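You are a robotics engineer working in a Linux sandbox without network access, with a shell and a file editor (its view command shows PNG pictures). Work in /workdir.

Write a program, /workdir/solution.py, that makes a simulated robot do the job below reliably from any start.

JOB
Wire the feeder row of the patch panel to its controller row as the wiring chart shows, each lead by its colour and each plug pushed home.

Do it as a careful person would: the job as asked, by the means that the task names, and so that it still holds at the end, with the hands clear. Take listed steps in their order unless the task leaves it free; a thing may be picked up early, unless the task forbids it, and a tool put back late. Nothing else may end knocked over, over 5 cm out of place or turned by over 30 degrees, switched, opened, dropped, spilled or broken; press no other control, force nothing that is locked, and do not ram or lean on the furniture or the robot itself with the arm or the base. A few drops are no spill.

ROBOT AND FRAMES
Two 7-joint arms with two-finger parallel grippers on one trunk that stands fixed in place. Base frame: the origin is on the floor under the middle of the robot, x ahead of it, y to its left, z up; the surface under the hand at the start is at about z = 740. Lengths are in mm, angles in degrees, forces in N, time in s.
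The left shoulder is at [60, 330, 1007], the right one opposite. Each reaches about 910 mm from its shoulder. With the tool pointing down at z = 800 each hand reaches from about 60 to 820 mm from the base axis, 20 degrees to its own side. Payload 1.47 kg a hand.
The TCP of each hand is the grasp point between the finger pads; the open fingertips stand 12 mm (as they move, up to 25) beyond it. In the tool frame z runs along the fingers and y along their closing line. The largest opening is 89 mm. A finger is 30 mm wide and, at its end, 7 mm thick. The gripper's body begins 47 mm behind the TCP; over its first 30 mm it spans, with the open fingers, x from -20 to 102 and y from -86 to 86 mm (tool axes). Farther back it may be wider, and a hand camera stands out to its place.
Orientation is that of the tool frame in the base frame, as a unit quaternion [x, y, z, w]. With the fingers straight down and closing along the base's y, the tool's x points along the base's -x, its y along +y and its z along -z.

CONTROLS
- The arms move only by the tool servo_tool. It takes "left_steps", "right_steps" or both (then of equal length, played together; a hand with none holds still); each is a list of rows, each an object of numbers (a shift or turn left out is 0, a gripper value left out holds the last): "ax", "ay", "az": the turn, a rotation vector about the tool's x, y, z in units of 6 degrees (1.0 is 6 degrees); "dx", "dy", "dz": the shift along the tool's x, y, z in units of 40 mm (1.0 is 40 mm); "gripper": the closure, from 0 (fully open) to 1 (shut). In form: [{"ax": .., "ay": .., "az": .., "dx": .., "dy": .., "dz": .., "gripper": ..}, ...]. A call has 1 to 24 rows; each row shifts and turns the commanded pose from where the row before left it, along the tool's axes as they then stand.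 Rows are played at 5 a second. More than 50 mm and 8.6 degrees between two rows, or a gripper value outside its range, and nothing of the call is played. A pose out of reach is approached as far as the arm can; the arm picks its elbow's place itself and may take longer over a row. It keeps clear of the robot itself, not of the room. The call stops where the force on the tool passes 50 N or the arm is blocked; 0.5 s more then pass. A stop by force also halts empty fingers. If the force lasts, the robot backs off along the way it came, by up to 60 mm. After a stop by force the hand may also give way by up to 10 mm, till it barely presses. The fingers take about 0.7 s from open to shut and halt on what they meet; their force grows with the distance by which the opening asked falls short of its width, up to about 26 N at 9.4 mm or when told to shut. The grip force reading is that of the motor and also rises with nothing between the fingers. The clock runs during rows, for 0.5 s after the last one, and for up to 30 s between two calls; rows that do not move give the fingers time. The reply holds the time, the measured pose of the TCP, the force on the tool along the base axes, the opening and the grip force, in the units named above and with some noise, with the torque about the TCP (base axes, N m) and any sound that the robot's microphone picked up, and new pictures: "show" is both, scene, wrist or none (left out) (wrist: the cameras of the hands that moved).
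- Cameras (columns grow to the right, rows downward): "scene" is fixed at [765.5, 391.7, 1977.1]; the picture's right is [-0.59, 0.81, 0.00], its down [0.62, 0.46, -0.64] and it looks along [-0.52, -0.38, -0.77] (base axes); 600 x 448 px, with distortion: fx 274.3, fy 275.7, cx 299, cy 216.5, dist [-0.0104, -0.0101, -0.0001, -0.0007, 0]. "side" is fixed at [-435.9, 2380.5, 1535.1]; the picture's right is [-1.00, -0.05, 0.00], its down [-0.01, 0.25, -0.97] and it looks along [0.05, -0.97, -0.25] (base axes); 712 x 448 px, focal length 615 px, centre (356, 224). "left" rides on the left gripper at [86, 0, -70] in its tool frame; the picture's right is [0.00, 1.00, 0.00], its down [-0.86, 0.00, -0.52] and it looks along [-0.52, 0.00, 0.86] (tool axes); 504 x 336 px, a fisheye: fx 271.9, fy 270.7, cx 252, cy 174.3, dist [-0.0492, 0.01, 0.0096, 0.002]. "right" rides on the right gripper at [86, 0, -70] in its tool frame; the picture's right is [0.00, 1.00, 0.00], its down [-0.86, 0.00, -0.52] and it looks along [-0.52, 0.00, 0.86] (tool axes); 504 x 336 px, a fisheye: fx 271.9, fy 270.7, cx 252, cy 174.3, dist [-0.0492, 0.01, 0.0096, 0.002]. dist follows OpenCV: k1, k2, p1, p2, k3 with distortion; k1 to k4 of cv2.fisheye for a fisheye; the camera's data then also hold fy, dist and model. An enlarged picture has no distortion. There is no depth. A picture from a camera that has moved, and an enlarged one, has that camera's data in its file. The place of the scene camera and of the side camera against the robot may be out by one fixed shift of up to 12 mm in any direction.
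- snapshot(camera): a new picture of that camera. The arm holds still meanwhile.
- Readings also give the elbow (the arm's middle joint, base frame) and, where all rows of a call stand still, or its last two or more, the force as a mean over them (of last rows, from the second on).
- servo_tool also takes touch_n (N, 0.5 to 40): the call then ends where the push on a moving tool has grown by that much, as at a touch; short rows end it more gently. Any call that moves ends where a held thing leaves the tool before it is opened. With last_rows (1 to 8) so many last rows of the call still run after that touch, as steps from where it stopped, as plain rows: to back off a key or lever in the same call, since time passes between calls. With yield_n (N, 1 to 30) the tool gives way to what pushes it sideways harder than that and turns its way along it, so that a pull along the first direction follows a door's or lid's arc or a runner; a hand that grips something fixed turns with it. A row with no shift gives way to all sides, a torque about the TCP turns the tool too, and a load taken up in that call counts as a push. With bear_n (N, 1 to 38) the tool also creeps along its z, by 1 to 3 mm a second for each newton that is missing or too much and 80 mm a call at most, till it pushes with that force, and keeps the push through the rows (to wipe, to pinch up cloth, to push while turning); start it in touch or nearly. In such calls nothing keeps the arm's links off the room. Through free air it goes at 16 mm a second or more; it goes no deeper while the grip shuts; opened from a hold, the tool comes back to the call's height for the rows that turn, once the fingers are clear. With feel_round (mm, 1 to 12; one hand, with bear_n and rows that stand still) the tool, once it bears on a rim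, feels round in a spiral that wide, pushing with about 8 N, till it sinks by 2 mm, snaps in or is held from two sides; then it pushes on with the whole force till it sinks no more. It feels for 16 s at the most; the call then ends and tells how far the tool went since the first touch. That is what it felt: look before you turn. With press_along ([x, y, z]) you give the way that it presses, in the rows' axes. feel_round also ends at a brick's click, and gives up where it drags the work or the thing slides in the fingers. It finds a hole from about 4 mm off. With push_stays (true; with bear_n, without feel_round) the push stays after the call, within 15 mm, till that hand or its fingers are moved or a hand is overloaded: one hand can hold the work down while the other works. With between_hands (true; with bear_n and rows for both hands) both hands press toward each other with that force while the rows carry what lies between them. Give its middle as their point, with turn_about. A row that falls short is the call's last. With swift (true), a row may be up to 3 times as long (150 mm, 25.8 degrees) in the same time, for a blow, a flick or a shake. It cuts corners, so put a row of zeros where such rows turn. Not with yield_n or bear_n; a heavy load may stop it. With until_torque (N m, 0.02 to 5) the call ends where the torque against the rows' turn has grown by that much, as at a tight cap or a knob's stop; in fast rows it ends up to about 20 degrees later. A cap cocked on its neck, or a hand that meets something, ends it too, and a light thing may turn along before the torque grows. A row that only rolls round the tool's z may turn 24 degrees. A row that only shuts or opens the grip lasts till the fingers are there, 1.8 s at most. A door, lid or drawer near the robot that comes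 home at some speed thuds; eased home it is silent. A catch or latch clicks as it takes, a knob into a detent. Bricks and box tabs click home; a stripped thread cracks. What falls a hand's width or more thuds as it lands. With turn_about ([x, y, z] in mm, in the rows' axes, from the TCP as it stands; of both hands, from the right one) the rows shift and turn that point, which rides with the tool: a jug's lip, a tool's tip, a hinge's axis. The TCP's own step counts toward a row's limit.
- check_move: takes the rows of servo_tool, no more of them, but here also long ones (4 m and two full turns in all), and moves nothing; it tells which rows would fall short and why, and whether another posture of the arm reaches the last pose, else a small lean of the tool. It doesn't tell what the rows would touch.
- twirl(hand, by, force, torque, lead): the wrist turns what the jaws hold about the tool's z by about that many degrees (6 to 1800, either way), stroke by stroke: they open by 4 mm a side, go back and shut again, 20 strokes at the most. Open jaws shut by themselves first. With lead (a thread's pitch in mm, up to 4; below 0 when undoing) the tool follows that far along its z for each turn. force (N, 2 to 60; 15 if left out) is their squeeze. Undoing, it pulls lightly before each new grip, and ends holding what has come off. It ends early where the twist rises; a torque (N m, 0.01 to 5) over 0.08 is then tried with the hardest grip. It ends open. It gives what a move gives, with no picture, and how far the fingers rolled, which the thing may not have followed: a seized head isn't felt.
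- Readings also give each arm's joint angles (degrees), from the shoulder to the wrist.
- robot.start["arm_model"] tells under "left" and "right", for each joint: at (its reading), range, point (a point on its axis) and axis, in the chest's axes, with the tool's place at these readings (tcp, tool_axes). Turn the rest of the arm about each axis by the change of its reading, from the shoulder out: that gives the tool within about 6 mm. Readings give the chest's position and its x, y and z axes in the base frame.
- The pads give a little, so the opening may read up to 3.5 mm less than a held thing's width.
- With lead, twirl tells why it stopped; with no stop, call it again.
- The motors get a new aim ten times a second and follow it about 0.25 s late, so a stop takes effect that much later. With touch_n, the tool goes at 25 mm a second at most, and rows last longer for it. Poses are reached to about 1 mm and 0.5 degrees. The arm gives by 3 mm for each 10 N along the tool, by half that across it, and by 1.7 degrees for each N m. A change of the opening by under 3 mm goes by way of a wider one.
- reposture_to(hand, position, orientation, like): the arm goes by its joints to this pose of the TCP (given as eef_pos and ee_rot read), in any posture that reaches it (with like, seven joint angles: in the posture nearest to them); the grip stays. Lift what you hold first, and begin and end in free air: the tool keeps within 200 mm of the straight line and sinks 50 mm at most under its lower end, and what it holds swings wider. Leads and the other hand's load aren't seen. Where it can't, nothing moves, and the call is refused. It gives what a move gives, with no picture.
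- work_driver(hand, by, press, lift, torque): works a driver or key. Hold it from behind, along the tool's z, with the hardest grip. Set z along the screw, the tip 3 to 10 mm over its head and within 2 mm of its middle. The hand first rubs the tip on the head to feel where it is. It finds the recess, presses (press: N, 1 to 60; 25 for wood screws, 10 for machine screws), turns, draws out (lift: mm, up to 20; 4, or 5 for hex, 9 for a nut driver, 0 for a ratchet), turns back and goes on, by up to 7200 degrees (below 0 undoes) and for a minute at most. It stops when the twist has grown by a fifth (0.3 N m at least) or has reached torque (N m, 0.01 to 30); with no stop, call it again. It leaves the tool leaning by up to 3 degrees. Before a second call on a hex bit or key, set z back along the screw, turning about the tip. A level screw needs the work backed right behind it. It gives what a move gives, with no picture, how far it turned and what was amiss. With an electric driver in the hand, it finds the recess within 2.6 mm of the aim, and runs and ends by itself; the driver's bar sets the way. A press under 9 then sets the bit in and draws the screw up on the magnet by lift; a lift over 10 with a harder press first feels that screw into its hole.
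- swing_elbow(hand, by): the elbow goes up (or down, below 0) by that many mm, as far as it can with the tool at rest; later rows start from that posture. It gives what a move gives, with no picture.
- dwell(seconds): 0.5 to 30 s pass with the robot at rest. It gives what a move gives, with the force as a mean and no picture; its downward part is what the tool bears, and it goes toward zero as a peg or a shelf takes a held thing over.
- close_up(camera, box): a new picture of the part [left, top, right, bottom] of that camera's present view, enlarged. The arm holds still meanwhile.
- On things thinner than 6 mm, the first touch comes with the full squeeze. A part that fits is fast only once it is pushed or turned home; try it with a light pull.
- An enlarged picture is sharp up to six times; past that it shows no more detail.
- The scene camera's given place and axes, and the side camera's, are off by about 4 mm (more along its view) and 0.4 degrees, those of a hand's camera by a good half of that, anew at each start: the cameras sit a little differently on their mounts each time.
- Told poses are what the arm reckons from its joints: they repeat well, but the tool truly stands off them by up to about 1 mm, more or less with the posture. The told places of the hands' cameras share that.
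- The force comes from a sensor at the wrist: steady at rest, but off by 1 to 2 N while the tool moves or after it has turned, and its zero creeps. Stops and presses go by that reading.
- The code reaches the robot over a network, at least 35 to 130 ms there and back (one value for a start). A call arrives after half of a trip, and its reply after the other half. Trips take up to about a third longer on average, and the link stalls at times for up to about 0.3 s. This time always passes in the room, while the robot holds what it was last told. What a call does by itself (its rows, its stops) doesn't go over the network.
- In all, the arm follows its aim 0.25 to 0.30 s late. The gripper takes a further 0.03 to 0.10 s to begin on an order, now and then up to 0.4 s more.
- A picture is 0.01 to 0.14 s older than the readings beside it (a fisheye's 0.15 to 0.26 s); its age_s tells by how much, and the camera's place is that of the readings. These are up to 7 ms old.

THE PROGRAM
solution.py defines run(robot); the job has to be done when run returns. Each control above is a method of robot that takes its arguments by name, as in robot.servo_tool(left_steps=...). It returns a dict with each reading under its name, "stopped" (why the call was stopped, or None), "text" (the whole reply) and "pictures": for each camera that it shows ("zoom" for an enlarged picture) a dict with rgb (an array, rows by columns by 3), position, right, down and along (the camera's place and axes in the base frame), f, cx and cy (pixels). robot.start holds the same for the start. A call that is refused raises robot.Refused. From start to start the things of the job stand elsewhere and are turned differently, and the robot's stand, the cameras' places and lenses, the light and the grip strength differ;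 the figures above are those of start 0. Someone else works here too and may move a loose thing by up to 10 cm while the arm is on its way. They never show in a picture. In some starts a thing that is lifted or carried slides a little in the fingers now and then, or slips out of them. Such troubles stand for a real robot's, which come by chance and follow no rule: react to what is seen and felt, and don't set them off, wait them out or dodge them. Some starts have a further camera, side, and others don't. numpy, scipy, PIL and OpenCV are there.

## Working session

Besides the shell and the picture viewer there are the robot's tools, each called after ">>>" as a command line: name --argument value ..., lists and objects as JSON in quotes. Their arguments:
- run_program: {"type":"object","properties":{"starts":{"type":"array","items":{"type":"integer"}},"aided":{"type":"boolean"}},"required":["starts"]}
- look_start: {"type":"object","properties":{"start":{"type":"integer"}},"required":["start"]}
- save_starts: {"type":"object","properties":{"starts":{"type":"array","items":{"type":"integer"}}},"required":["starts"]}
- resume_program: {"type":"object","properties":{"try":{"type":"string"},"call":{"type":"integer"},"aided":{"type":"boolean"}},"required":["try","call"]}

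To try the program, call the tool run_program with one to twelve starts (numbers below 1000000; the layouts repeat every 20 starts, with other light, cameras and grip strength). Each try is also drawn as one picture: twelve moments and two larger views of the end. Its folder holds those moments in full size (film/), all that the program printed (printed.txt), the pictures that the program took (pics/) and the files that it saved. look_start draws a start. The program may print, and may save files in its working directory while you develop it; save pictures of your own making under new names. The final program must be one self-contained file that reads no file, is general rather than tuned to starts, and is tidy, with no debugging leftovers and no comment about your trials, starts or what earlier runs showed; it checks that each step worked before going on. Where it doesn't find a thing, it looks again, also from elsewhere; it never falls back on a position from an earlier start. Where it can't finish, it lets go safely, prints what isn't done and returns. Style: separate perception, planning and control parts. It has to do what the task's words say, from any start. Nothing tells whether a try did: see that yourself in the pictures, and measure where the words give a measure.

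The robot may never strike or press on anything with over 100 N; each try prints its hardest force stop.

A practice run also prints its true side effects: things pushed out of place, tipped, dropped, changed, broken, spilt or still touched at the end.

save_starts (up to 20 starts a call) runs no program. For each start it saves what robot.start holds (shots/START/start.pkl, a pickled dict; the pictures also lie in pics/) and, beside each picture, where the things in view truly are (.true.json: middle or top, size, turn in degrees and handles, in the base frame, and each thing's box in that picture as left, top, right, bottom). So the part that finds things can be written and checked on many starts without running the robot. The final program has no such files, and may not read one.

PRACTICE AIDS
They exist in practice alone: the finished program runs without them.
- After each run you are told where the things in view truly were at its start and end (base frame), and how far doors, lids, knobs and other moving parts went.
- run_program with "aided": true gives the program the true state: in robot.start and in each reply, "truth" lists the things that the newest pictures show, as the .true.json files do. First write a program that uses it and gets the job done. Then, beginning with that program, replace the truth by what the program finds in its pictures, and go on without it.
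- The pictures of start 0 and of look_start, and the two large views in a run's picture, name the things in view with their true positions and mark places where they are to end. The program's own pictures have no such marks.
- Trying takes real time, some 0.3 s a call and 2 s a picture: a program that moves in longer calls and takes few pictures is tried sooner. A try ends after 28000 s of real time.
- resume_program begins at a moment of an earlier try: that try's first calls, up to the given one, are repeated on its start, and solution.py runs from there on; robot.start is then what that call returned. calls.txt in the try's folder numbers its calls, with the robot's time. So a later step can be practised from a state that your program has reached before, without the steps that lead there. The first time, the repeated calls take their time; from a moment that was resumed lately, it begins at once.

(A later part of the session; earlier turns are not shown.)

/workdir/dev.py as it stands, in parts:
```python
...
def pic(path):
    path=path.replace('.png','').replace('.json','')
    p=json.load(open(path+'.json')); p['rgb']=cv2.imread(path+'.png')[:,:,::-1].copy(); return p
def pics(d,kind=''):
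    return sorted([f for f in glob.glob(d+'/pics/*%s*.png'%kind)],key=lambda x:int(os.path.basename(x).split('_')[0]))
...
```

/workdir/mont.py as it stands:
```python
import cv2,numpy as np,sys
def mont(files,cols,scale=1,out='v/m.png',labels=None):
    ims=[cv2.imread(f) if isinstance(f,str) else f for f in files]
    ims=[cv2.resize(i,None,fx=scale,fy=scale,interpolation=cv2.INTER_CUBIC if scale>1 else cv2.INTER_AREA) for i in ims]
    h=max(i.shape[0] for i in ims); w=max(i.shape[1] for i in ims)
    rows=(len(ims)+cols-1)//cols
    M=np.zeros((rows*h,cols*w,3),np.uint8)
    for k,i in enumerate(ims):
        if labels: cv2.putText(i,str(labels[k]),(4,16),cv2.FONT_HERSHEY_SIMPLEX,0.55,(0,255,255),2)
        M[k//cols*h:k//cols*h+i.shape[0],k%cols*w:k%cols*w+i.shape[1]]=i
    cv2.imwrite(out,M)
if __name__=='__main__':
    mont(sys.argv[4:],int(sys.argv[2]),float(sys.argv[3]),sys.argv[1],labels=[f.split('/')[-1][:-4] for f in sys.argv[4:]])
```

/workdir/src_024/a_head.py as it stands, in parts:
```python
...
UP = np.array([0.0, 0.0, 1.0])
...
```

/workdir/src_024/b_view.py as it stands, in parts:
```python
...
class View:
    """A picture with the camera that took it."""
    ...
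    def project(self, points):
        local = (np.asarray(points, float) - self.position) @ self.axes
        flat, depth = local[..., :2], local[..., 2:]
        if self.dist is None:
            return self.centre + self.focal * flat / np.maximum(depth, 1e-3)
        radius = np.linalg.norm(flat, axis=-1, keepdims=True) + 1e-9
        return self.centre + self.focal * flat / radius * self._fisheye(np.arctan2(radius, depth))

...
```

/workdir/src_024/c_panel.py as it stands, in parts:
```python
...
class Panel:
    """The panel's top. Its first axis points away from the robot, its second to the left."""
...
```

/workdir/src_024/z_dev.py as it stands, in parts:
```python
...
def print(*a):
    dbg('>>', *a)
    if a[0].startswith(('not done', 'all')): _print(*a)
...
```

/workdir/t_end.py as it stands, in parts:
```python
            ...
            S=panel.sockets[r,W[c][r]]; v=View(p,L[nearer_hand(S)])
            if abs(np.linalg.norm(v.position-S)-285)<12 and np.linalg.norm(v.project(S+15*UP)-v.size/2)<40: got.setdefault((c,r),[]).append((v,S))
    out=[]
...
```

View /workdir/v/a.png

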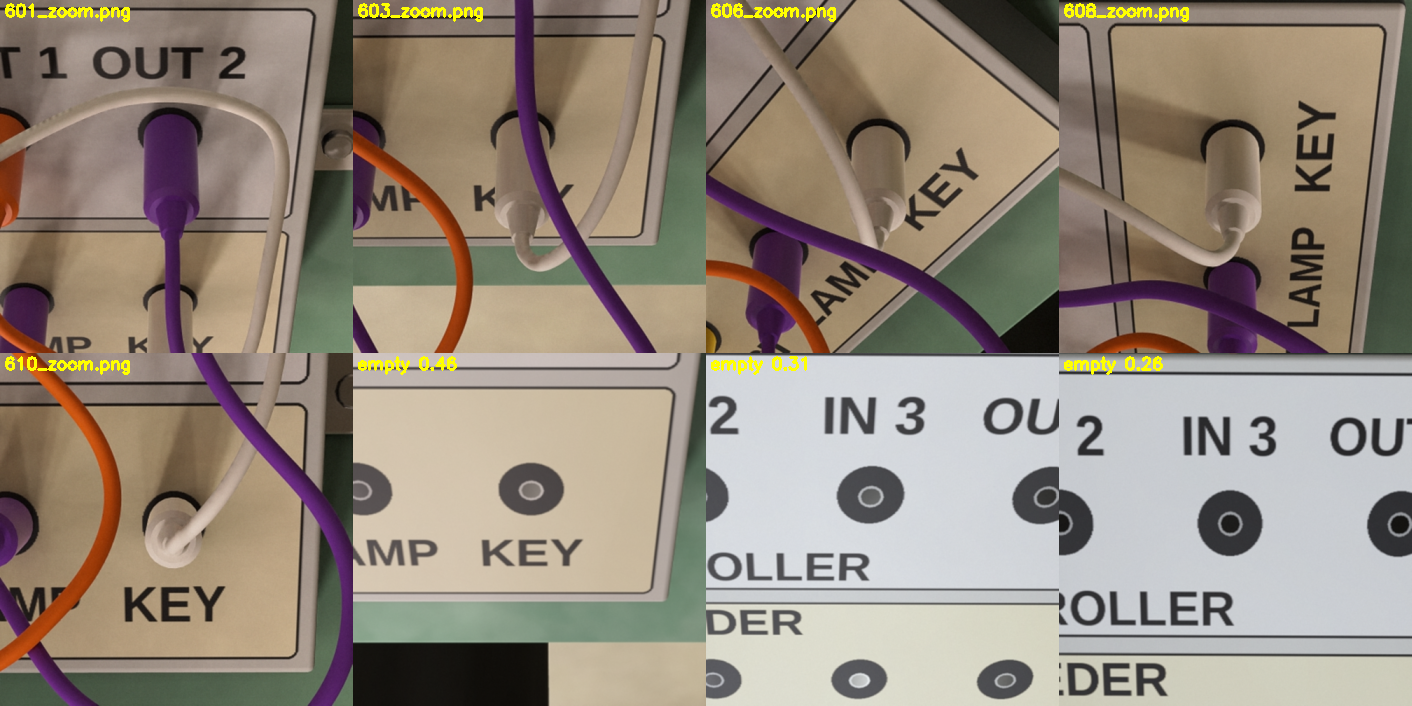

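>>> run_program --starts '[5000,5001,5004,5006,5011,5014,5015,5016,5005,5008,5013,5019]'

```text
start 5000: the program ran to its end; ended at 862 s after 563 calls; force stops 0; side effects: none; picture: runs/027_start5000/film.png
truly, at the start (base frame, mm): red lead middle [511.0, -37.0, 743.0]; red plug middle [489.0, -123.0, 747.0], turned 153.0 degrees; red plug middle [454.0, -104.0, 747.0], turned 153.0 degrees; blue lead middle [397.0, 375.0, 743.0]; blue plug middle [333.0, 346.0, 747.0], turned 100.0 degrees; blue plug middle [326.0, 386.0, 747.0], turned 100.0 degrees; yellow lead middle [607.0, -57.0, 743.0]; yellow plug middle [577.0, -134.0, 747.0], turned 145.0 degrees; yellow plug middle [544.0, -111.0, 747.0], turned 145.0 degrees; green lead middle [439.0, 331.0, 743.0]; green plug middle [433.0, 419.0, 747.0], turned -9.0 degrees; green plug middle [472.0, 412.0, 747.0], turned -9.0 degrees; white lead middle [532.0, 254.0, 744.0]; white plug middle [524.0, 167.0, 747.0], turned 163.0 degrees; white plug middle [486.0, 178.0, 747.0], turned 162.0 degrees; orange lead middle [363.0, -167.0, 743.0]
truly, at the end (base frame, mm): red lead middle [302.0, 240.0, 864.0]; red plug middle [358.0, 245.0, 791.0], turned -75.0 degrees; red plug middle [292.0, 200.0, 791.0], turned -176.0 degrees; blue lead middle [316.0, 260.0, 826.0]; blue plug middle [358.0, 200.0, 791.0], turned -25.0 degrees; blue plug middle [292.0, 245.0, 792.0], turned 169.0 degrees; yellow lead middle [292.0, 134.0, 842.0]; yellow plug middle [358.0, 155.0, 791.0], turned -65.0 degrees; yellow plug middle [292.0, 65.0, 791.0], turned 155.0 degrees; green lead middle [328.0, 173.0, 829.0]; green plug middle [358.0, 110.0, 791.0], turned -61.0 degrees; green plug middle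 [292.0, 155.0, 791.0], turned -167.0 degrees; white lead middle [295.0, 46.0, 842.0]; white plug middle [358.0, 65.0, 791.0], turned -56.0 degrees; white plug middle [292.0, -25.0, 791.0], turned -168.0 degrees; orange lead middle [333.0, 89.0, 849.0]
all leads are plugged home

start 5001: the program ran to its end; ended at 866 s after 598 calls; force stops 0; side effects: none; picture: runs/027_start5001/film.png
truly, at the start (base frame, mm): red lead middle [632.0, -220.0, 745.0]; red plug middle [634.0, -308.0, 747.0], turned 170.0 degrees; red plug middle [594.0, -300.0, 747.0], turned 168.0 degrees; blue lead middle [482.0, 177.0, 743.0]; blue plug middle [394.0, 170.0, 747.0], turned 82.0 degrees; blue plug middle [400.0, 210.0, 747.0], turned 82.0 degrees; yellow lead middle [681.0, -246.0, 743.0]; yellow plug middle [738.0, -314.0, 747.0], turned -153.0 degrees; yellow plug middle [702.0, -332.0, 747.0], turned -155.0 degrees; green lead middle [680.0, 139.0, 743.0]; green plug middle [622.0, 205.0, 747.0], turned 28.0 degrees; green plug middle [657.0, 224.0, 747.0], turned 29.0 degrees; white lead middle [583.0, -17.0, 743.0]; white plug middle [635.0, -87.0, 747.0], turned -154.0 degrees; white plug middle [599.0, -105.0, 747.0], turned -154.0 degrees; orange lead middle [581.0, -327.0, 743.0]
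truly, at the end (base frame, mm): red lead middle [475.0, -16.0, 826.0]; red plug middle [442.0, 0.0, 791.0], turned -8.0 degrees; red plug middle [508.0, 45.0, 791.0], turned -139.0 degrees; blue lead middle [450.0, -1.0, 858.0]; blue plug middle [442.0, 45.0, 791.0], turned 18.0 degrees; blue plug middle [508.0, 0.0, 791.0], turned -110.0 degrees; yellow lead middle [485.0, -121.0, 828.0]; yellow plug middle [442.0, -135.0, 791.0], turned -4.0 degrees; yellow plug middle [508.0, -45.0, 791.0], turned -140.0 degrees; green lead middle [450.0, -91.0, 858.0]; green plug middle [442.0, -45.0, 791.0], turned 21.0 degrees; green plug middle [508.0, -90.0, 791.0], turned -117.0 degrees; white lead middle [495.0, -212.0, 818.0]; white plug middle [442.0, -225.0, 791.0], turned -7.0 degrees; white plug middle [508.0, -135.0, 791.0], turned -146.0 degrees; orange lead middle [443.0, -154.0, 843.0]
all leads are plugged home

start 5004: the program ran to its end; ended at 853 s after 572 calls; force stops 0; side effects: none; picture: runs/027_start5004/film.png
truly, at the start (base frame, mm): red lead middle [591.0, -137.0, 743.0]; red plug middle [574.0, -223.0, 747.0], turned 156.0 degrees; red plug middle [537.0, -207.0, 747.0], turned 156.0 degrees; blue lead middle [472.0, 221.0, 743.0]; blue plug middle [387.0, 244.0, 747.0], turned 58.0 degrees; blue plug middle [408.0, 278.0, 747.0], turned 58.0 degrees; yellow lead middle [722.0, -44.0, 743.0]; yellow plug middle [702.0, -130.0, 747.0], turned 153.0 degrees; yellow plug middle [666.0, -111.0, 747.0], turned 153.0 degrees; green lead middle [603.0, 183.0, 743.0]; green plug middle [543.0, 249.0, 747.0], turned 32.0 degrees; green plug middle [576.0, 266.0, 747.0], turned 30.0 degrees; white lead middle [636.0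, 174.0, 744.0]; white plug middle [639.0, 77.0, 747.0], turned 172.0 degrees; white plug middle [572.0, 113.0, 747.0], turned 153.0 degrees; orange lead middle [541.0, -311.0, 743.0]
truly, at the end (base frame, mm): red lead middle [401.0, 142.0, 862.0]; red plug middle [458.0, 145.0, 791.0], turned -76.0 degrees; red plug middle [392.0, 100.0, 791.0], turned 177.0 degrees; blue lead middle [425.0, 162.0, 829.0]; blue plug middle [458.0, 100.0, 791.0], turned -55.0 degrees; blue plug middle [392.0, 145.0, 791.0], turned -160.0 degrees; yellow lead middle [399.0, 21.0, 862.0]; yellow plug middle [458.0, 55.0, 791.0], turned -80.0 degrees; yellow plug middle [392.0, -35.0, 791.0], turned -169.0 degrees; green lead middle [428.0, 73.0, 833.0]; green plug middle [458.0, 10.0, 791.0], turned -68.0 degrees; green plug middle [392.0, 55.0, 791.0], turned -164.0 degrees; white lead middle [396.0, -57.0, 851.0]; white plug middle [458.0, -35.0, 791.0], turned -53.0 degrees; white plug middle [392.0, -125.0, 791.0], turned -166.0 degrees; orange lead middle [399.0, -30.0, 833.0]
all leads are plugged home

start 5006: the program ran to its end; ended at 849 s after 575 calls; force stops 0; side effects: none; picture: runs/027_start5006/film.png
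truly, at the start (base frame, mm): red lead middle [554.0, -131.0, 743.0]; red plug middle [591.0, -211.0, 747.0], turned -168.0 degrees; red plug middle [552.0, -219.0, 747.0], turned -168.0 degrees; blue lead middle [464.0, 263.0, 743.0]; blue plug middle [380.0, 236.0, 747.0], turned 95.0 degrees; blue plug middle [377.0, 276.0, 747.0], turned 95.0 degrees; yellow lead middle [696.0, -164.0, 743.0]; yellow plug middle [685.0, -254.0, 747.0], turned 147.0 degrees; yellow plug middle [651.0, -232.0, 747.0], turned 147.0 degrees; green lead middle [597.0, 138.0, 744.0]; green plug middle [546.0, 211.0, 747.0], turned 24.0 degrees; green plug middle [585.0, 224.0, 747.0], turned 22.0 degrees; white lead middle [605.0, 62.0, 744.0]; white plug middle [575.0, -19.0, 747.0], turned 150.0 degrees; white plug middle [553.0, -6.0, 747.0], turned 153.0 degrees; orange lead middle [444.0, -330.0, 743.0]
truly, at the end (base frame, mm): red lead middle [402.0, 141.0, 864.0]; red plug middle [458.0, 145.0, 791.0], turned -75.0 degrees; red plug middle [392.0, 100.0, 791.0], turned -178.0 degrees; blue lead middle [428.0, 162.0, 826.0]; blue plug middle [458.0, 100.0, 791.0], turned -64.0 degrees; blue plug middle [392.0, 145.0, 791.0], turned -165.0 degrees; yellow lead middle [394.0, 22.0, 855.0]; yellow plug middle [458.0, 55.0, 791.0], turned -64.0 degrees; yellow plug middle [392.0, -35.0, 791.0], turned -168.0 degrees; green lead middle [428.0, 73.0, 828.0]; green plug middle [458.0, 10.0, 791.0], turned -73.0 degrees; green plug middle [392.0, 55.0, 791.0], turned -154.0 degrees; white lead middle [395.0, -55.0, 846.0]; white plug middle [458.0, -35.0, 791.0], turned -56.0 degrees; white plug middle [392.0, -125.0, 791.0], turned -166.0 degrees; orange lead middle [411.0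, -28.0, 830.0]
all leads are plugged home

start 5011: the program ran to its end; ended at 861 s after 573 calls; force stops 0; side effects: none; picture: runs/027_start5011/film.png
truly, at the start (base frame, mm): red lead middle [529.0, -49.0, 743.0]; red plug middle [578.0, -116.0, 747.0], turned -147.0 degrees; red plug middle [545.0, -138.0, 747.0], turned -147.0 degrees; blue lead middle [462.0, 238.0, 743.0]; blue plug middle [375.0, 247.0, 747.0], turned 71.0 degrees; blue plug middle [388.0, 285.0, 747.0], turned 71.0 degrees; yellow lead middle [621.0, -119.0, 743.0]; yellow plug middle [678.0, -186.0, 747.0], turned -153.0 degrees; yellow plug middle [642.0, -204.0, 747.0], turned -153.0 degrees; green lead middle [554.0, 114.0, 743.0]; green plug middle [529.0, 199.0, 747.0], turned 4.0 degrees; green plug middle [569.0, 201.0, 747.0], turned 4.0 degrees; white lead middle [628.0, 54.0, 743.0]; white plug middle [633.0, -34.0, 747.0], turned 170.0 degrees; white plug middle [593.0, -28.0, 747.0], turned 170.0 degrees; orange lead middle [495.0, -306.0, 743.0]
truly, at the end (base frame, mm): red lead middle [404.0, 150.0, 859.0]; red plug middle [458.0, 145.0, 791.0], turned -93.0 degrees; red plug middle [392.0, 100.0, 791.0], turned 166.0 degrees; blue lead middle [429.0, 162.0, 825.0]; blue plug middle [458.0, 100.0, 791.0], turned -65.0 degrees; blue plug middle [392.0, 145.0, 791.0], turned -166.0 degrees; yellow lead middle [397.0, 25.0, 859.0]; yellow plug middle [458.0, 55.0, 791.0], turned -75.0 degrees; yellow plug middle [392.0, -35.0, 791.0], turned -176.0 degrees; green lead middle [428.0, 72.0, 831.0]; green plug middle [458.0, 10.0, 791.0], turned -63.0 degrees; green plug middle [392.0, 55.0, 791.0], turned -165.0 degrees; white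 lead middle [396.0, -66.0, 859.0]; white plug middle [458.0, -35.0, 791.0], turned -69.0 degrees; white plug middle [392.0, -125.0, 791.0], turned -178.0 degrees; orange lead middle [412.0, -27.0, 831.0]
all leads are plugged home

start 5014: the program ran to its end; ended at 832 s after 559 calls; force stops 0; side effects: none; picture: runs/027_start5014/film.png
truly, at the start (base frame, mm): red lead middle [517.0, -85.0, 743.0]; red plug middle [550.0, -167.0, 747.0], turned -171.0 degrees; red plug middle [510.0, -173.0, 747.0], turned -171.0 degrees; blue lead middle [489.0, 272.0, 743.0]; blue plug middle [401.0, 278.0, 747.0], turned 72.0 degrees; blue plug middle [414.0, 316.0, 747.0], turned 72.0 degrees; yellow lead middle [545.0, -175.0, 743.0]; yellow plug middle [592.0, -250.0, 747.0], turned -161.0 degrees; yellow plug middle [554.0, -263.0, 747.0], turned -161.0 degrees; green lead middle [504.0, 142.0, 743.0]; green plug middle [479.0, 226.0, 747.0], turned 4.0 degrees; green plug middle [519.0, 229.0, 747.0], turned 4.0 degrees; white lead middle [588.0, 76.0, 743.0]; white plug middle [557.0, -6.0, 747.0], turned 147.0 degrees; white plug middle [524.0, 16.0, 747.0], turned 147.0 degrees; orange lead middle [501.0, -259.0, 743.0]
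truly, at the end (base frame, mm): red lead middle [352.0, 142.0, 863.0]; red plug middle [408.0, 145.0, 791.0], turned -74.0 degrees; red plug middle [342.0, 100.0, 791.0], turned 178.0 degrees; blue lead middle [378.0, 162.0, 824.0]; blue plug middle [408.0, 100.0, 791.0], turned -60.0 degrees; blue plug middle [342.0, 145.0, 791.0], turned -165.0 degrees; yellow lead middle [345.0, 27.0, 855.0]; yellow plug middle [408.0, 55.0, 791.0], turned -75.0 degrees; yellow plug middle [342.0, -35.0, 791.0], turned -173.0 degrees; green lead middle [377.0, 72.0, 830.0]; green plug middle [408.0, 10.0, 791.0], turned -60.0 degrees; green plug middle [342.0, 55.0, 791.0], turned -166.0 degrees; white lead middle [346.0, -55.0, 846.0]; white plug middle [408.0, -35.0, 791.0], turned -63.0 degrees; white plug middle [342.0, -125.0, 791.0], turned -166.0 degrees; orange lead middle [379.0, -9.0, 851.0]
all leads are plugged home

start 5015: the program ran to its end; ended at 908 s after 583 calls; force stops 0; side effects: none; picture: runs/027_start5015/film.png
truly, at the start (base frame, mm): red lead middle [586.0, -21.0, 743.0]; red plug middle [639.0, -90.0, 747.0], turned -154.0 degrees; red plug middle [603.0, -108.0, 747.0], turned -154.0 degrees; blue lead middle [587.0, 378.0, 743.0]; blue plug middle [514.0, 330.0, 747.0], turned 110.0 degrees; blue plug middle [500.0, 367.0, 747.0], turned 110.0 degrees; yellow lead middle [721.0, -188.0, 743.0]; yellow plug middle [696.0, -272.0, 747.0], turned 151.0 degrees; yellow plug middle [662.0, -253.0, 747.0], turned 151.0 degrees; green lead middle [586.0, 248.0, 743.0]; green plug middle [604.0, 335.0, 747.0], turned -27.0 degrees; green plug middle [640.0, 317.0, 747.0], turned -27.0 degrees; white lead middle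 [684.0, 208.0, 743.0]; white plug middle [686.0, 119.0, 747.0], turned 168.0 degrees; white plug middle [647.0, 128.0, 747.0], turned 168.0 degrees; orange lead middle [529.0, -217.0, 743.0]
truly, at the end (base frame, mm): red lead middle [450.0, 198.0, 857.0]; red plug middle [508.0, 195.0, 791.0], turned -70.0 degrees; red plug middle [442.0, 150.0, 791.0], turned 159.0 degrees; blue lead middle [476.0, 211.0, 825.0]; blue plug middle [508.0, 150.0, 791.0], turned -47.0 degrees; blue plug middle [442.0, 195.0, 791.0], turned -171.0 degrees; yellow lead middle [442.0, 81.0, 847.0]; yellow plug middle [508.0, 105.0, 791.0], turned -69.0 degrees; yellow plug middle [442.0, 15.0, 791.0], turned 168.0 degrees; green lead middle [475.0, 121.0, 830.0]; green plug middle [508.0, 60.0, 791.0], turned -40.0 degrees; green plug middle [442.0, 105.0, 791.0], turned -170.0 degrees; white lead middle [444.0, -6.0, 843.0]; white plug middle [508.0, 15.0, 791.0], turned -36.0 degrees; white plug middle [442.0, -75.0, 791.0], turned -179.0 degrees; orange lead middle [490.0, 43.0, 837.0]
all leads are plugged home

start 5016: the program ran to its end; ended at 865 s after 582 calls; force stops 0; side effects: none; picture: runs/027_start5016/film.png
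truly, at the start (base frame, mm): red lead middle [557.0, -90.0, 743.0]; red plug middle [556.0, -177.0, 747.0], turned 163.0 degrees; red plug middle [518.0, -166.0, 747.0], turned 163.0 degrees; blue lead middle [451.0, 233.0, 743.0]; blue plug middle [381.0, 189.0, 747.0], turned 113.0 degrees; blue plug middle [365.0, 226.0, 747.0], turned 113.0 degrees; yellow lead middle [625.0, -238.0, 743.0]; yellow plug middle [608.0, -325.0, 747.0], turned 155.0 degrees; yellow plug middle [572.0, -308.0, 747.0], turned 155.0 degrees; green lead middle [501.0, 173.0, 743.0]; green plug middle [504.0, 261.0, 747.0], turned -15.0 degrees; green plug middle [542.0, 251.0, 747.0], turned -15.0 degrees; white lead middle [631.0, 29.0, 743.0]; white plug middle [595.0, -51.0, 747.0], turned 143.0 degrees; white plug middle [563.0, -27.0, 747.0], turned 143.0 degrees; orange lead middle [524.0, -368.0, 743.0]
truly, at the end (base frame, mm): red lead middle [377.0, 34.0, 822.0]; red plug middle [342.0, 50.0, 791.0], turned -6.0 degrees; red plug middle [408.0, 95.0, 791.0], turned -129.0 degrees; blue lead middle [347.0, 52.0, 857.0]; blue plug middle [342.0, 95.0, 791.0], turned 13.0 degrees; blue plug middle [408.0, 50.0, 791.0], turned -130.0 degrees; yellow lead middle [387.0, -72.0, 825.0]; yellow plug middle [342.0, -85.0, 791.0], turned -13.0 degrees; yellow plug middle [408.0, 5.0, 791.0], turned -121.0 degrees; green lead middle [352.0, -33.0, 865.0]; green plug middle [342.0, 5.0, 791.0], turned -10.0 degrees; green plug middle [408.0, -40.0, 791.0], turned -102.0 degrees; white lead middle [402.0, -159.0, 816.0]; white plug middle [342.0, -175.0, 792.0], turned -11.0 degrees; white plug middle [408.0, -85.0, 791.0], turned -122.0 degrees; orange lead middle [346.0, -109.0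, 847.0]
all leads are plugged home

start 5005: the program ran to its end; ended at 903 s after 613 calls; force stops 0; side effects: none; picture: runs/027_start5005/film.png
truly, at the start (base frame, mm): red lead middle [452.0, 6.0, 743.0]; red plug middle [468.0, -81.0, 747.0], turned 177.0 degrees; red plug middle [428.0, -79.0, 747.0], turned 177.0 degrees; blue lead middle [394.0, 336.0, 743.0]; blue plug middle [309.0, 361.0, 747.0], turned 61.0 degrees; blue plug middle [329.0, 395.0, 747.0], turned 61.0 degrees; yellow lead middle [486.0, -89.0, 743.0]; yellow plug middle [504.0, -165.0, 747.0], turned -163.0 degrees; yellow plug middle [466.0, -177.0, 747.0], turned -163.0 degrees; green lead middle [505.0, 220.0, 743.0]; green plug middle [453.0, 292.0, 747.0], turned 23.0 degrees; green plug middle [490.0, 307.0, 747.0], turned 23.0 degrees; white lead middle [430.0, 219.0, 743.0]; white plug middle [484.0, 154.0, 747.0], turned -146.0 degrees; white plug middle [450.0, 131.0, 747.0], turned -146.0 degrees; orange lead middle [427.0, -127.0, 751.0]
truly, at the end (base frame, mm): red lead middle [302.0, 240.0, 865.0]; red plug middle [358.0, 245.0, 791.0], turned -77.0 degrees; red plug middle [292.0, 200.0, 791.0], turned -174.0 degrees; blue lead middle [329.0, 262.0, 826.0]; blue plug middle [358.0, 200.0, 791.0], turned -65.0 degrees; blue plug middle [292.0, 245.0, 791.0], turned -166.0 degrees; yellow lead middle [302.0, 133.0, 850.0]; yellow plug middle [358.0, 155.0, 791.0], turned -116.0 degrees; yellow plug middle [292.0, 65.0, 791.0], turned 157.0 degrees; green lead middle [328.0, 172.0, 830.0]; green plug middle [358.0, 110.0, 791.0], turned -66.0 degrees; green plug middle [292.0, 155.0, 791.0], turned -164.0 degrees; white lead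 middle [298.0, 47.0, 849.0]; white plug middle [358.0, 65.0, 791.0], turned -72.0 degrees; white plug middle [292.0, -25.0, 791.0], turned -168.0 degrees; orange lead middle [322.0, 58.0, 809.0]
orange lead: the left fingers closed to 0 mm, not on a plug
all leads are plugged home

start 5008: the program ran to its end; ended at 885 s after 593 calls; force stops 0; side effects: none; picture: runs/027_start5008/film.png
truly, at the start (base frame, mm): red lead middle [413.0, -124.0, 745.0]; red plug middle [482.0, -178.0, 747.0], turned -141.0 degrees; red plug middle [451.0, -203.0, 747.0], turned -142.0 degrees; blue lead middle [479.0, 352.0, 743.0]; blue plug middle [395.0, 327.0, 747.0], turned 94.0 degrees; blue plug middle [392.0, 367.0, 747.0], turned 94.0 degrees; yellow lead middle [459.0, 22.0, 743.0]; yellow plug middle [470.0, -65.0, 747.0], turned 174.0 degrees; yellow plug middle [430.0, -61.0, 747.0], turned 174.0 degrees; green lead middle [488.0, 233.0, 753.0]; green plug middle [464.0, 294.0, 747.0], turned -4.0 degrees; green plug middle [503.0, 291.0, 747.0], turned -4.0 degrees; white lead middle [500.0, 261.0, 745.0]; white plug middle [536.0, 180.0, 747.0], turned -169.0 degrees; white plug middle [496.0, 172.0, 747.0], turned -170.0 degrees; orange lead middle [379.0, -176.0, 746.0]
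truly, at the end (base frame, mm): red lead middle [302.0, 240.0, 865.0]; red plug middle [358.0, 245.0, 791.0], turned -81.0 degrees; red plug middle [292.0, 200.0, 791.0], turned -173.0 degrees; blue lead middle [329.0, 263.0, 826.0]; blue plug middle [358.0, 200.0, 791.0], turned -66.0 degrees; blue plug middle [292.0, 245.0, 791.0], turned -165.0 degrees; yellow lead middle [298.0, 124.0, 860.0]; yellow plug middle [358.0, 155.0, 791.0], turned -77.0 degrees; yellow plug middle [292.0, 65.0, 791.0], turned -173.0 degrees; green lead middle [312.0, 160.0, 832.0]; green plug middle [358.0, 110.0, 791.0], turned -48.0 degrees; green plug middle [292.0, 155.0, 791.0], turned -122.0 degrees; white lead middle [301.0, 42.0, 845.0]; white plug middle [358.0, 65.0, 791.0], turned 43.0 degrees; white plug middle [292.0, -25.0, 791.0], turned 1.0 degrees; orange lead middle [317.0, 64.0, 837.0]
green lead: the right fingers closed to 0 mm, not on a plug
all leads are plugged home

start 5013: the program ran to its end; ended at 861 s after 576 calls; force stops 0; side effects: none; picture: runs/027_start5013/film.png
truly, at the start (base frame, mm): red lead middle [471.0, -207.0, 743.0]; red plug middle [511.0, -275.0, 747.0], turned -147.0 degrees; red plug middle [478.0, -297.0, 747.0], turned -147.0 degrees; blue lead middle [387.0, 162.0, 743.0]; blue plug middle [304.0, 191.0, 747.0], turned 58.0 degrees; blue plug middle [325.0, 225.0, 747.0], turned 58.0 degrees; yellow lead middle [627.0, -266.0, 743.0]; yellow plug middle [645.0, -352.0, 747.0], turned 178.0 degrees; yellow plug middle [605.0, -351.0, 747.0], turned 178.0 degrees; green lead middle [533.0, 44.0, 744.0]; green plug middle [491.0, 121.0, 747.0], turned 16.0 degrees; green plug middle [530.0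, 132.0, 747.0], turned 14.0 degrees; white lead middle [556.0, 42.0, 745.0]; white plug middle [526.0, -40.0, 747.0], turned 152.0 degrees; white plug middle [495.0, -22.0, 747.0], turned 148.0 degrees; orange lead middle [407.0, -314.0, 743.0]
truly, at the end (base frame, mm): red lead middle [370.0, -13.0, 838.0]; red plug middle [342.0, 0.0, 791.0], turned -46.0 degrees; red plug middle [408.0, 45.0, 791.0], turned -151.0 degrees; blue lead middle [352.0, 5.0, 863.0]; blue plug middle [342.0, 45.0, 791.0], turned -1.0 degrees; blue plug middle [408.0, 0.0, 791.0], turned -104.0 degrees; yellow lead middle [387.0, -123.0, 826.0]; yellow plug middle [342.0, -135.0, 791.0], turned -16.0 degrees; yellow plug middle [408.0, -45.0, 791.0], turned -115.0 degrees; green lead middle [351.0, -87.0, 862.0]; green plug middle [342.0, -45.0, 791.0], turned -3.0 degrees; green plug middle [408.0, -90.0, 791.0], turned -105.0 degrees; white lead middle [401.0, -209.0, 815.0]; white plug middle [342.0, -225.0, 791.0], turned -4.0 degrees; white plug middle [408.0, -135.0, 791.0], turned -129.0 degrees; orange lead middle [346.0, -160.0, 845.0]
all leads are plugged home

start 5019: the program ran to its end; ended at 836 s after 579 calls; force stops 0; side effects: none; picture: runs/027_start5019/film.png
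truly, at the start (base frame, mm): red lead middle [448.0, -237.0, 743.0]; red plug middle [486.0, -316.0, 747.0], turned -167.0 degrees; red plug middle [447.0, -325.0, 747.0], turned -167.0 degrees; blue lead middle [343.0, 124.0, 743.0]; blue plug middle [254.0, 135.0, 747.0], turned 60.0 degrees; blue plug middle [274.0, 169.0, 747.0], turned 60.0 degrees; yellow lead middle [578.0, -259.0, 743.0]; yellow plug middle [570.0, -347.0, 747.0], turned 161.0 degrees; yellow plug middle [532.0, -334.0, 747.0], turned 161.0 degrees; green lead middle [460.0, 78.0, 743.0]; green plug middle [446.0, 166.0, 747.0], turned -4.0 degrees; green plug middle [486.0, 163.0, 747.0], turned -4.0 degrees; white lead middle [512.0, -70.0, 744.0]; white plug middle [528.0, -157.0, 747.0], turned 178.0 degrees; white plug middle [488.0, -155.0, 747.0], turned 178.0 degrees; orange lead middle [408.0, -403.0, 743.0]
truly, at the end (base frame, mm): red lead middle [327.0, -18.0, 832.0]; red plug middle [292.0, 0.0, 791.0], turned -18.0 degrees; red plug middle [358.0, 45.0, 791.0], turned -112.0 degrees; blue lead middle [306.0, -3.0, 860.0]; blue plug middle [292.0, 45.0, 791.0], turned 11.0 degrees; blue plug middle [358.0, 0.0, 791.0], turned -85.0 degrees; yellow lead middle [338.0, -122.0, 825.0]; yellow plug middle [292.0, -135.0, 791.0], turned -15.0 degrees; yellow plug middle [358.0, -45.0, 791.0], turned -114.0 degrees; green lead middle [302.0, -85.0, 864.0]; green plug middle [292.0, -45.0, 791.0], turned -5.0 degrees; green plug middle [358.0, -90.0, 791.0], turned -105.0 degrees; white lead middle [351.0, -210.0, 816.0]; white plug middle [292.0, -225.0, 792.0], turned -9.0 degrees; white plug middle [358.0, -135.0, 791.0], turned -117.0 degrees; orange lead middle [294.0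, -162.0, 836.0]
all leads are plugged home
```

```bash
cd /workdir && python3 t_end.py 027; for d in runs/026_* runs/027_*; do cmp -s solution.py $d/solution.py || echo differs $d; done; grep -H -v "^all leads" runs/026_*/printed.txt runs/027_*/printed.txt | cut -c1-150
```

```text
5000 b0:+1.0(1.0)* b1:+0.4(1.0) r0:+0.2(1.0) r1:+0.1(1.0) g0:+0.6(0.9) g1:+0.6(1.0) o0:+0.4(0.8) o1:+1.1(1.0) y0:+0.4(0.6) y1:+0.1(1.0) p0:+0.8(0.9) p1:+0.5(1.0) w0:+1.8(0.6) w1:+0.6(0.9)
runs/026_start405/printed.txt:orange lead: the left fingers closed to 0 mm, not on a plug
runs/026_start405/printed.txt:yellow lead: the left fingers closed to 0 mm, not on a plug
runs/026_start407/printed.txt:white lead: a move was stopped: stopped in row 11 (left hand): the held thing left the tool; the commanded pose is now t
runs/026_start408/printed.txt:green lead: the right fingers closed to 0 mm, not on a plug
runs/026_start410/printed.txt:blue lead: a move was stopped: stopped in row 5 (left hand): the held thing left the tool; the commanded pose is now the
runs/026_start410/printed.txt:green lead: something lies in the fingers' way
runs/027_start5005/printed.txt:orange lead: the left fingers closed to 0 mm, not on a plug
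runs/027_start5008/printed.txt:green lead: the right fingers closed to 0 mm, not on a plugTraceback (most recent call last):
  File "/workdir/t_end.py", line 24, in <module>
    v,S=got[c,r][-1]; side=unit(np.cross(S-v.position,UP))
        ~~~^^^^^
KeyError: ('blue', 1)
```

View /workdir/v/a.png

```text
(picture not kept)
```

```bash
cd /workdir && python3 - <<'P'
from dev import *
S=Panel((475,-90,780),0).sockets[1,1]
for x in pics('runs/027_start5001')[-8:]:
    v=View(pic(x)); print(x[-14:],round(np.linalg.norm(v.position-S)),round(np.linalg.norm(v.project(S+15*UP)-v.size/2)))
P
sed -i 's/-285)<12/-285)<30/' t_end.py; rm v/a.png; python3 t_end.py 027
```

```text
s/632_zoom.png 300 483
s/634_zoom.png 265 679
s/636_zoom.png 281 237
s/638_zoom.png 254 425
s/642_zoom.png 270 20
s/644_zoom.png 250 344
s/646_zoom.png 287 265
s/648_zoom.png 255 473
5000 b0:+1.0(1.0)* b1:+0.4(1.0) r0:+0.2(1.0) r1:+0.1(1.0) g0:+0.6(0.9) g1:+0.6(1.0) o0:+0.4(0.8)* o1:+1.1(1.0) y0:+0.4(0.6) y1:+0.1(1.0) p0:+0.8(0.9) p1:+0.5(1.0) w0:+1.8(0.6) w1:+0.6(0.9)
5001 b0:+1.0(1.0) b1:+0.6(1.0) r0:+0.6(0.7) r1:+1.2(0.9) g0:-0.1(0.9) g1:-0.1(1.0) o0:+0.3(0.6)* o1:-0.3(1.0) y0:-0.3(1.0)* y1:+0.2(1.0) p0:-0.2(0.7) p1:-0.0(0.9)* w0:+0.2(0.6) w1:+0.3(0.7)
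5004 b0:+1.0(1.0)* b1:+1.5(0.9) r0:+1.1(1.0) r1:+1.3(1.0) g0:+0.6(0.7)* g1:+0.7(1.0) o0:+1.2(1.0)** o1:+0.6(1.0) y0:+0.7(1.0)* y1:+0.8(1.0) p0:+1.1(0.7) p1:-0.4(1.0) w0:+1.2(0.6) w1:+1.0(0.9)
5005 b0:+0.5(1.0)* b1:+0.1(1.0) r0:+0.5(1.0) r1:+0.1(1.0) g0:+0.6(0.8)* g1:+0.2(0.9) o0:+0.4(1.0)** o1:+0.9(1.0) y0:+0.5(0.8) y1:+0.1(1.0) p0:+0.4(0.9) p1:-0.2(1.0) w0:+0.5(0.7) w1:+0.4(0.8)
5006 b0:+1.0(1.0)* b1:+0.7(1.0) r0:+0.6(1.0) r1:-0.2(1.0) g0:+0.5(0.9) g1:+0.1(1.0) o0:+0.4(1.0)* o1:-0.2(1.0) y0:-0.0(0.6) y1:+0.2(1.0) p0:+0.2(0.7) p1:+0.1(1.0) w0:+0.2(0.6) w1:-0.1(0.7)
5008 b0:+0.1(1.0)* b1:+0.0(1.0) r0:+1.2(1.0) r1:+0.1(1.0) g0:+0.4(0.6)* g1:+0.2(0.9) o0:+0.6(1.0)* o1:+0.7(1.0) y0:+0.2(0.8)** y1:+0.1(1.0) p0:+0.6(0.9) p1:+0.4(1.0) w0:+0.2(0.7) w1:+0.3(0.8)
5011 b0:+0.5(0.9) b1:-0.0(1.0) r0:+0.9(1.0) r1:-0.0(1.0) g0:-0.1(0.6)* g1:-0.0(1.0) o0:+0.4(1.0)** o1:-0.5(1.0) y0:-0.3(0.7) y1:+0.0(1.0) p0:-0.2(0.6) p1:-0.5(1.0) w0:-0.0(0.6) w1:+0.0(0.8)
5013 b0:-0.3(1.0) b1:+0.1(1.0) r0:+0.8(1.0)* r1:-0.1(1.0) g0:+0.8(0.9)* g1:+0.2(0.9) o0:+0.8(1.0)** o1:-0.3(0.8) y0:-0.3(1.0)* y1:+0.6(1.0) p0:-0.1(0.6) p1:-0.2(1.0) w0:+0.1(0.5)* w1:+0.3(0.7)
5014 b0:+0.1(1.0)* b1:-0.7(1.0) r0:+0.1(1.0) r1:-1.1(1.0) g0:-0.2(0.6) g1:-0.2(0.9) o0:-0.1(0.9) o1:-0.9(1.0) y0:-0.7(0.7) y1:-0.4(1.0) p0:-0.5(0.8) p1:-0.8(1.0) w0:-0.5(0.4) w1:-0.7(0.9)
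5015 b0:+1.4(0.8) b1:+1.0(1.0) r0:+0.5(1.0) r1:+0.8(1.0) g0:+1.6(0.9)* g1:+1.1(0.9) o0:+0.7(1.0) o1:-0.2(0.9) y0:+0.5(0.8)* y1:+1.0(1.0) p0:-0.4(0.7) p1:-0.8(1.0) w0:+4.6(1.0)*** w1:+0.6(0.7)
5016 b0:+0.9(1.0) b1:+1.2(0.9) r0:+1.3(0.8) r1:+1.6(0.9) g0:+1.1(0.8) g1:+0.1(0.9) o0:+0.8(1.0)** o1:+0.9(0.8) y0:+0.8(1.0)* y1:+1.5(0.9) p0:+0.9(0.6) p1:+1.4(1.0) w0:+5.6(0.8)*** w1:+1.2(0.6)
5019 b0:+0.0(1.0) b1:+0.0(1.0) r0:-0.1(1.0) r1:+0.2(0.9) g0:-0.2(1.0) g1:-0.1(0.9) o0:+0.5(1.0)** o1:+0.2(0.8) y0:+0.5(0.6)** y1:+0.2(1.0) p0:+0.4(0.7) p1:+0.6(1.0) w0:+1.1(0.8) w1:+1.0(0.7)
```

View /workdir/v/a.png

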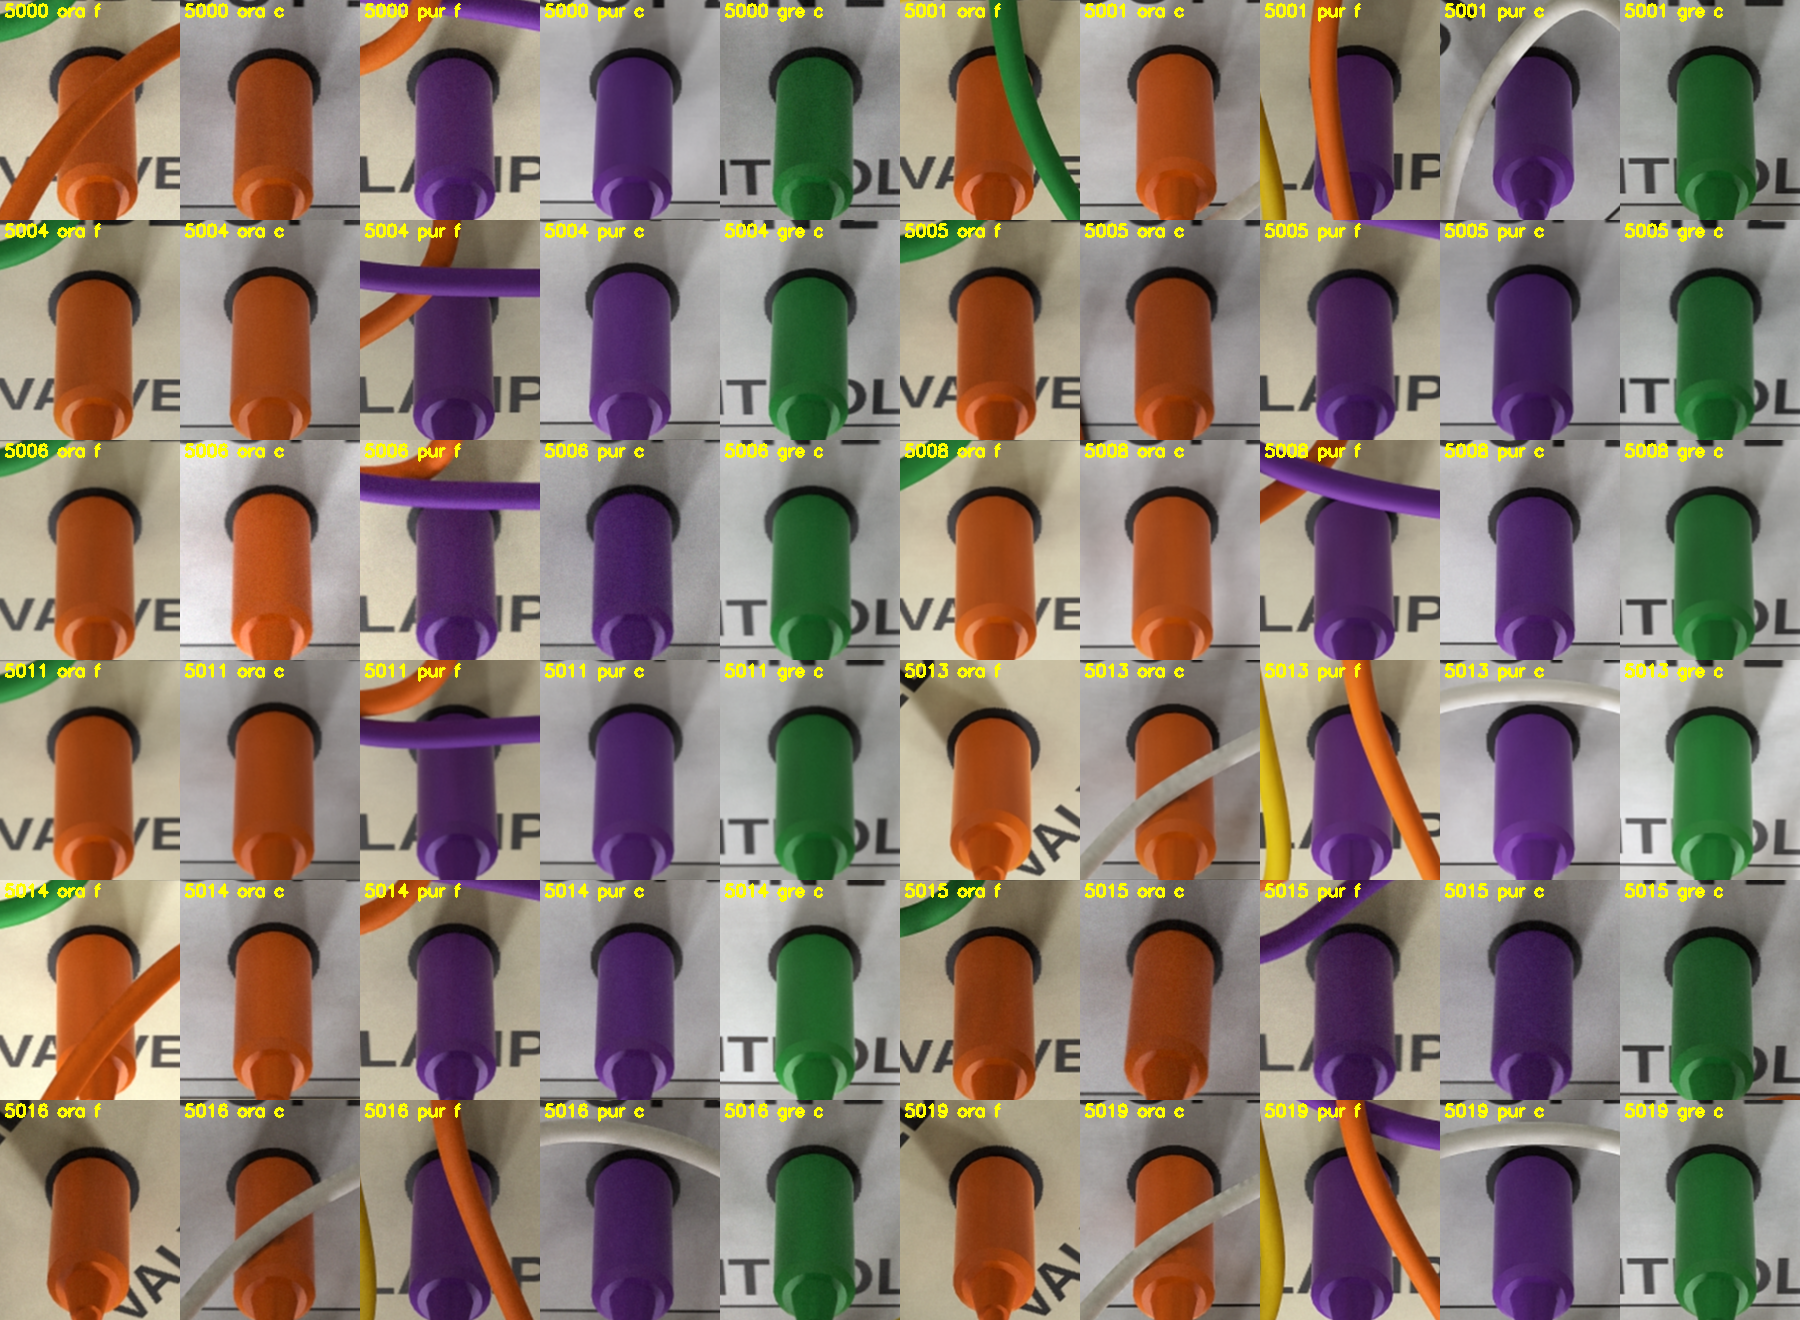

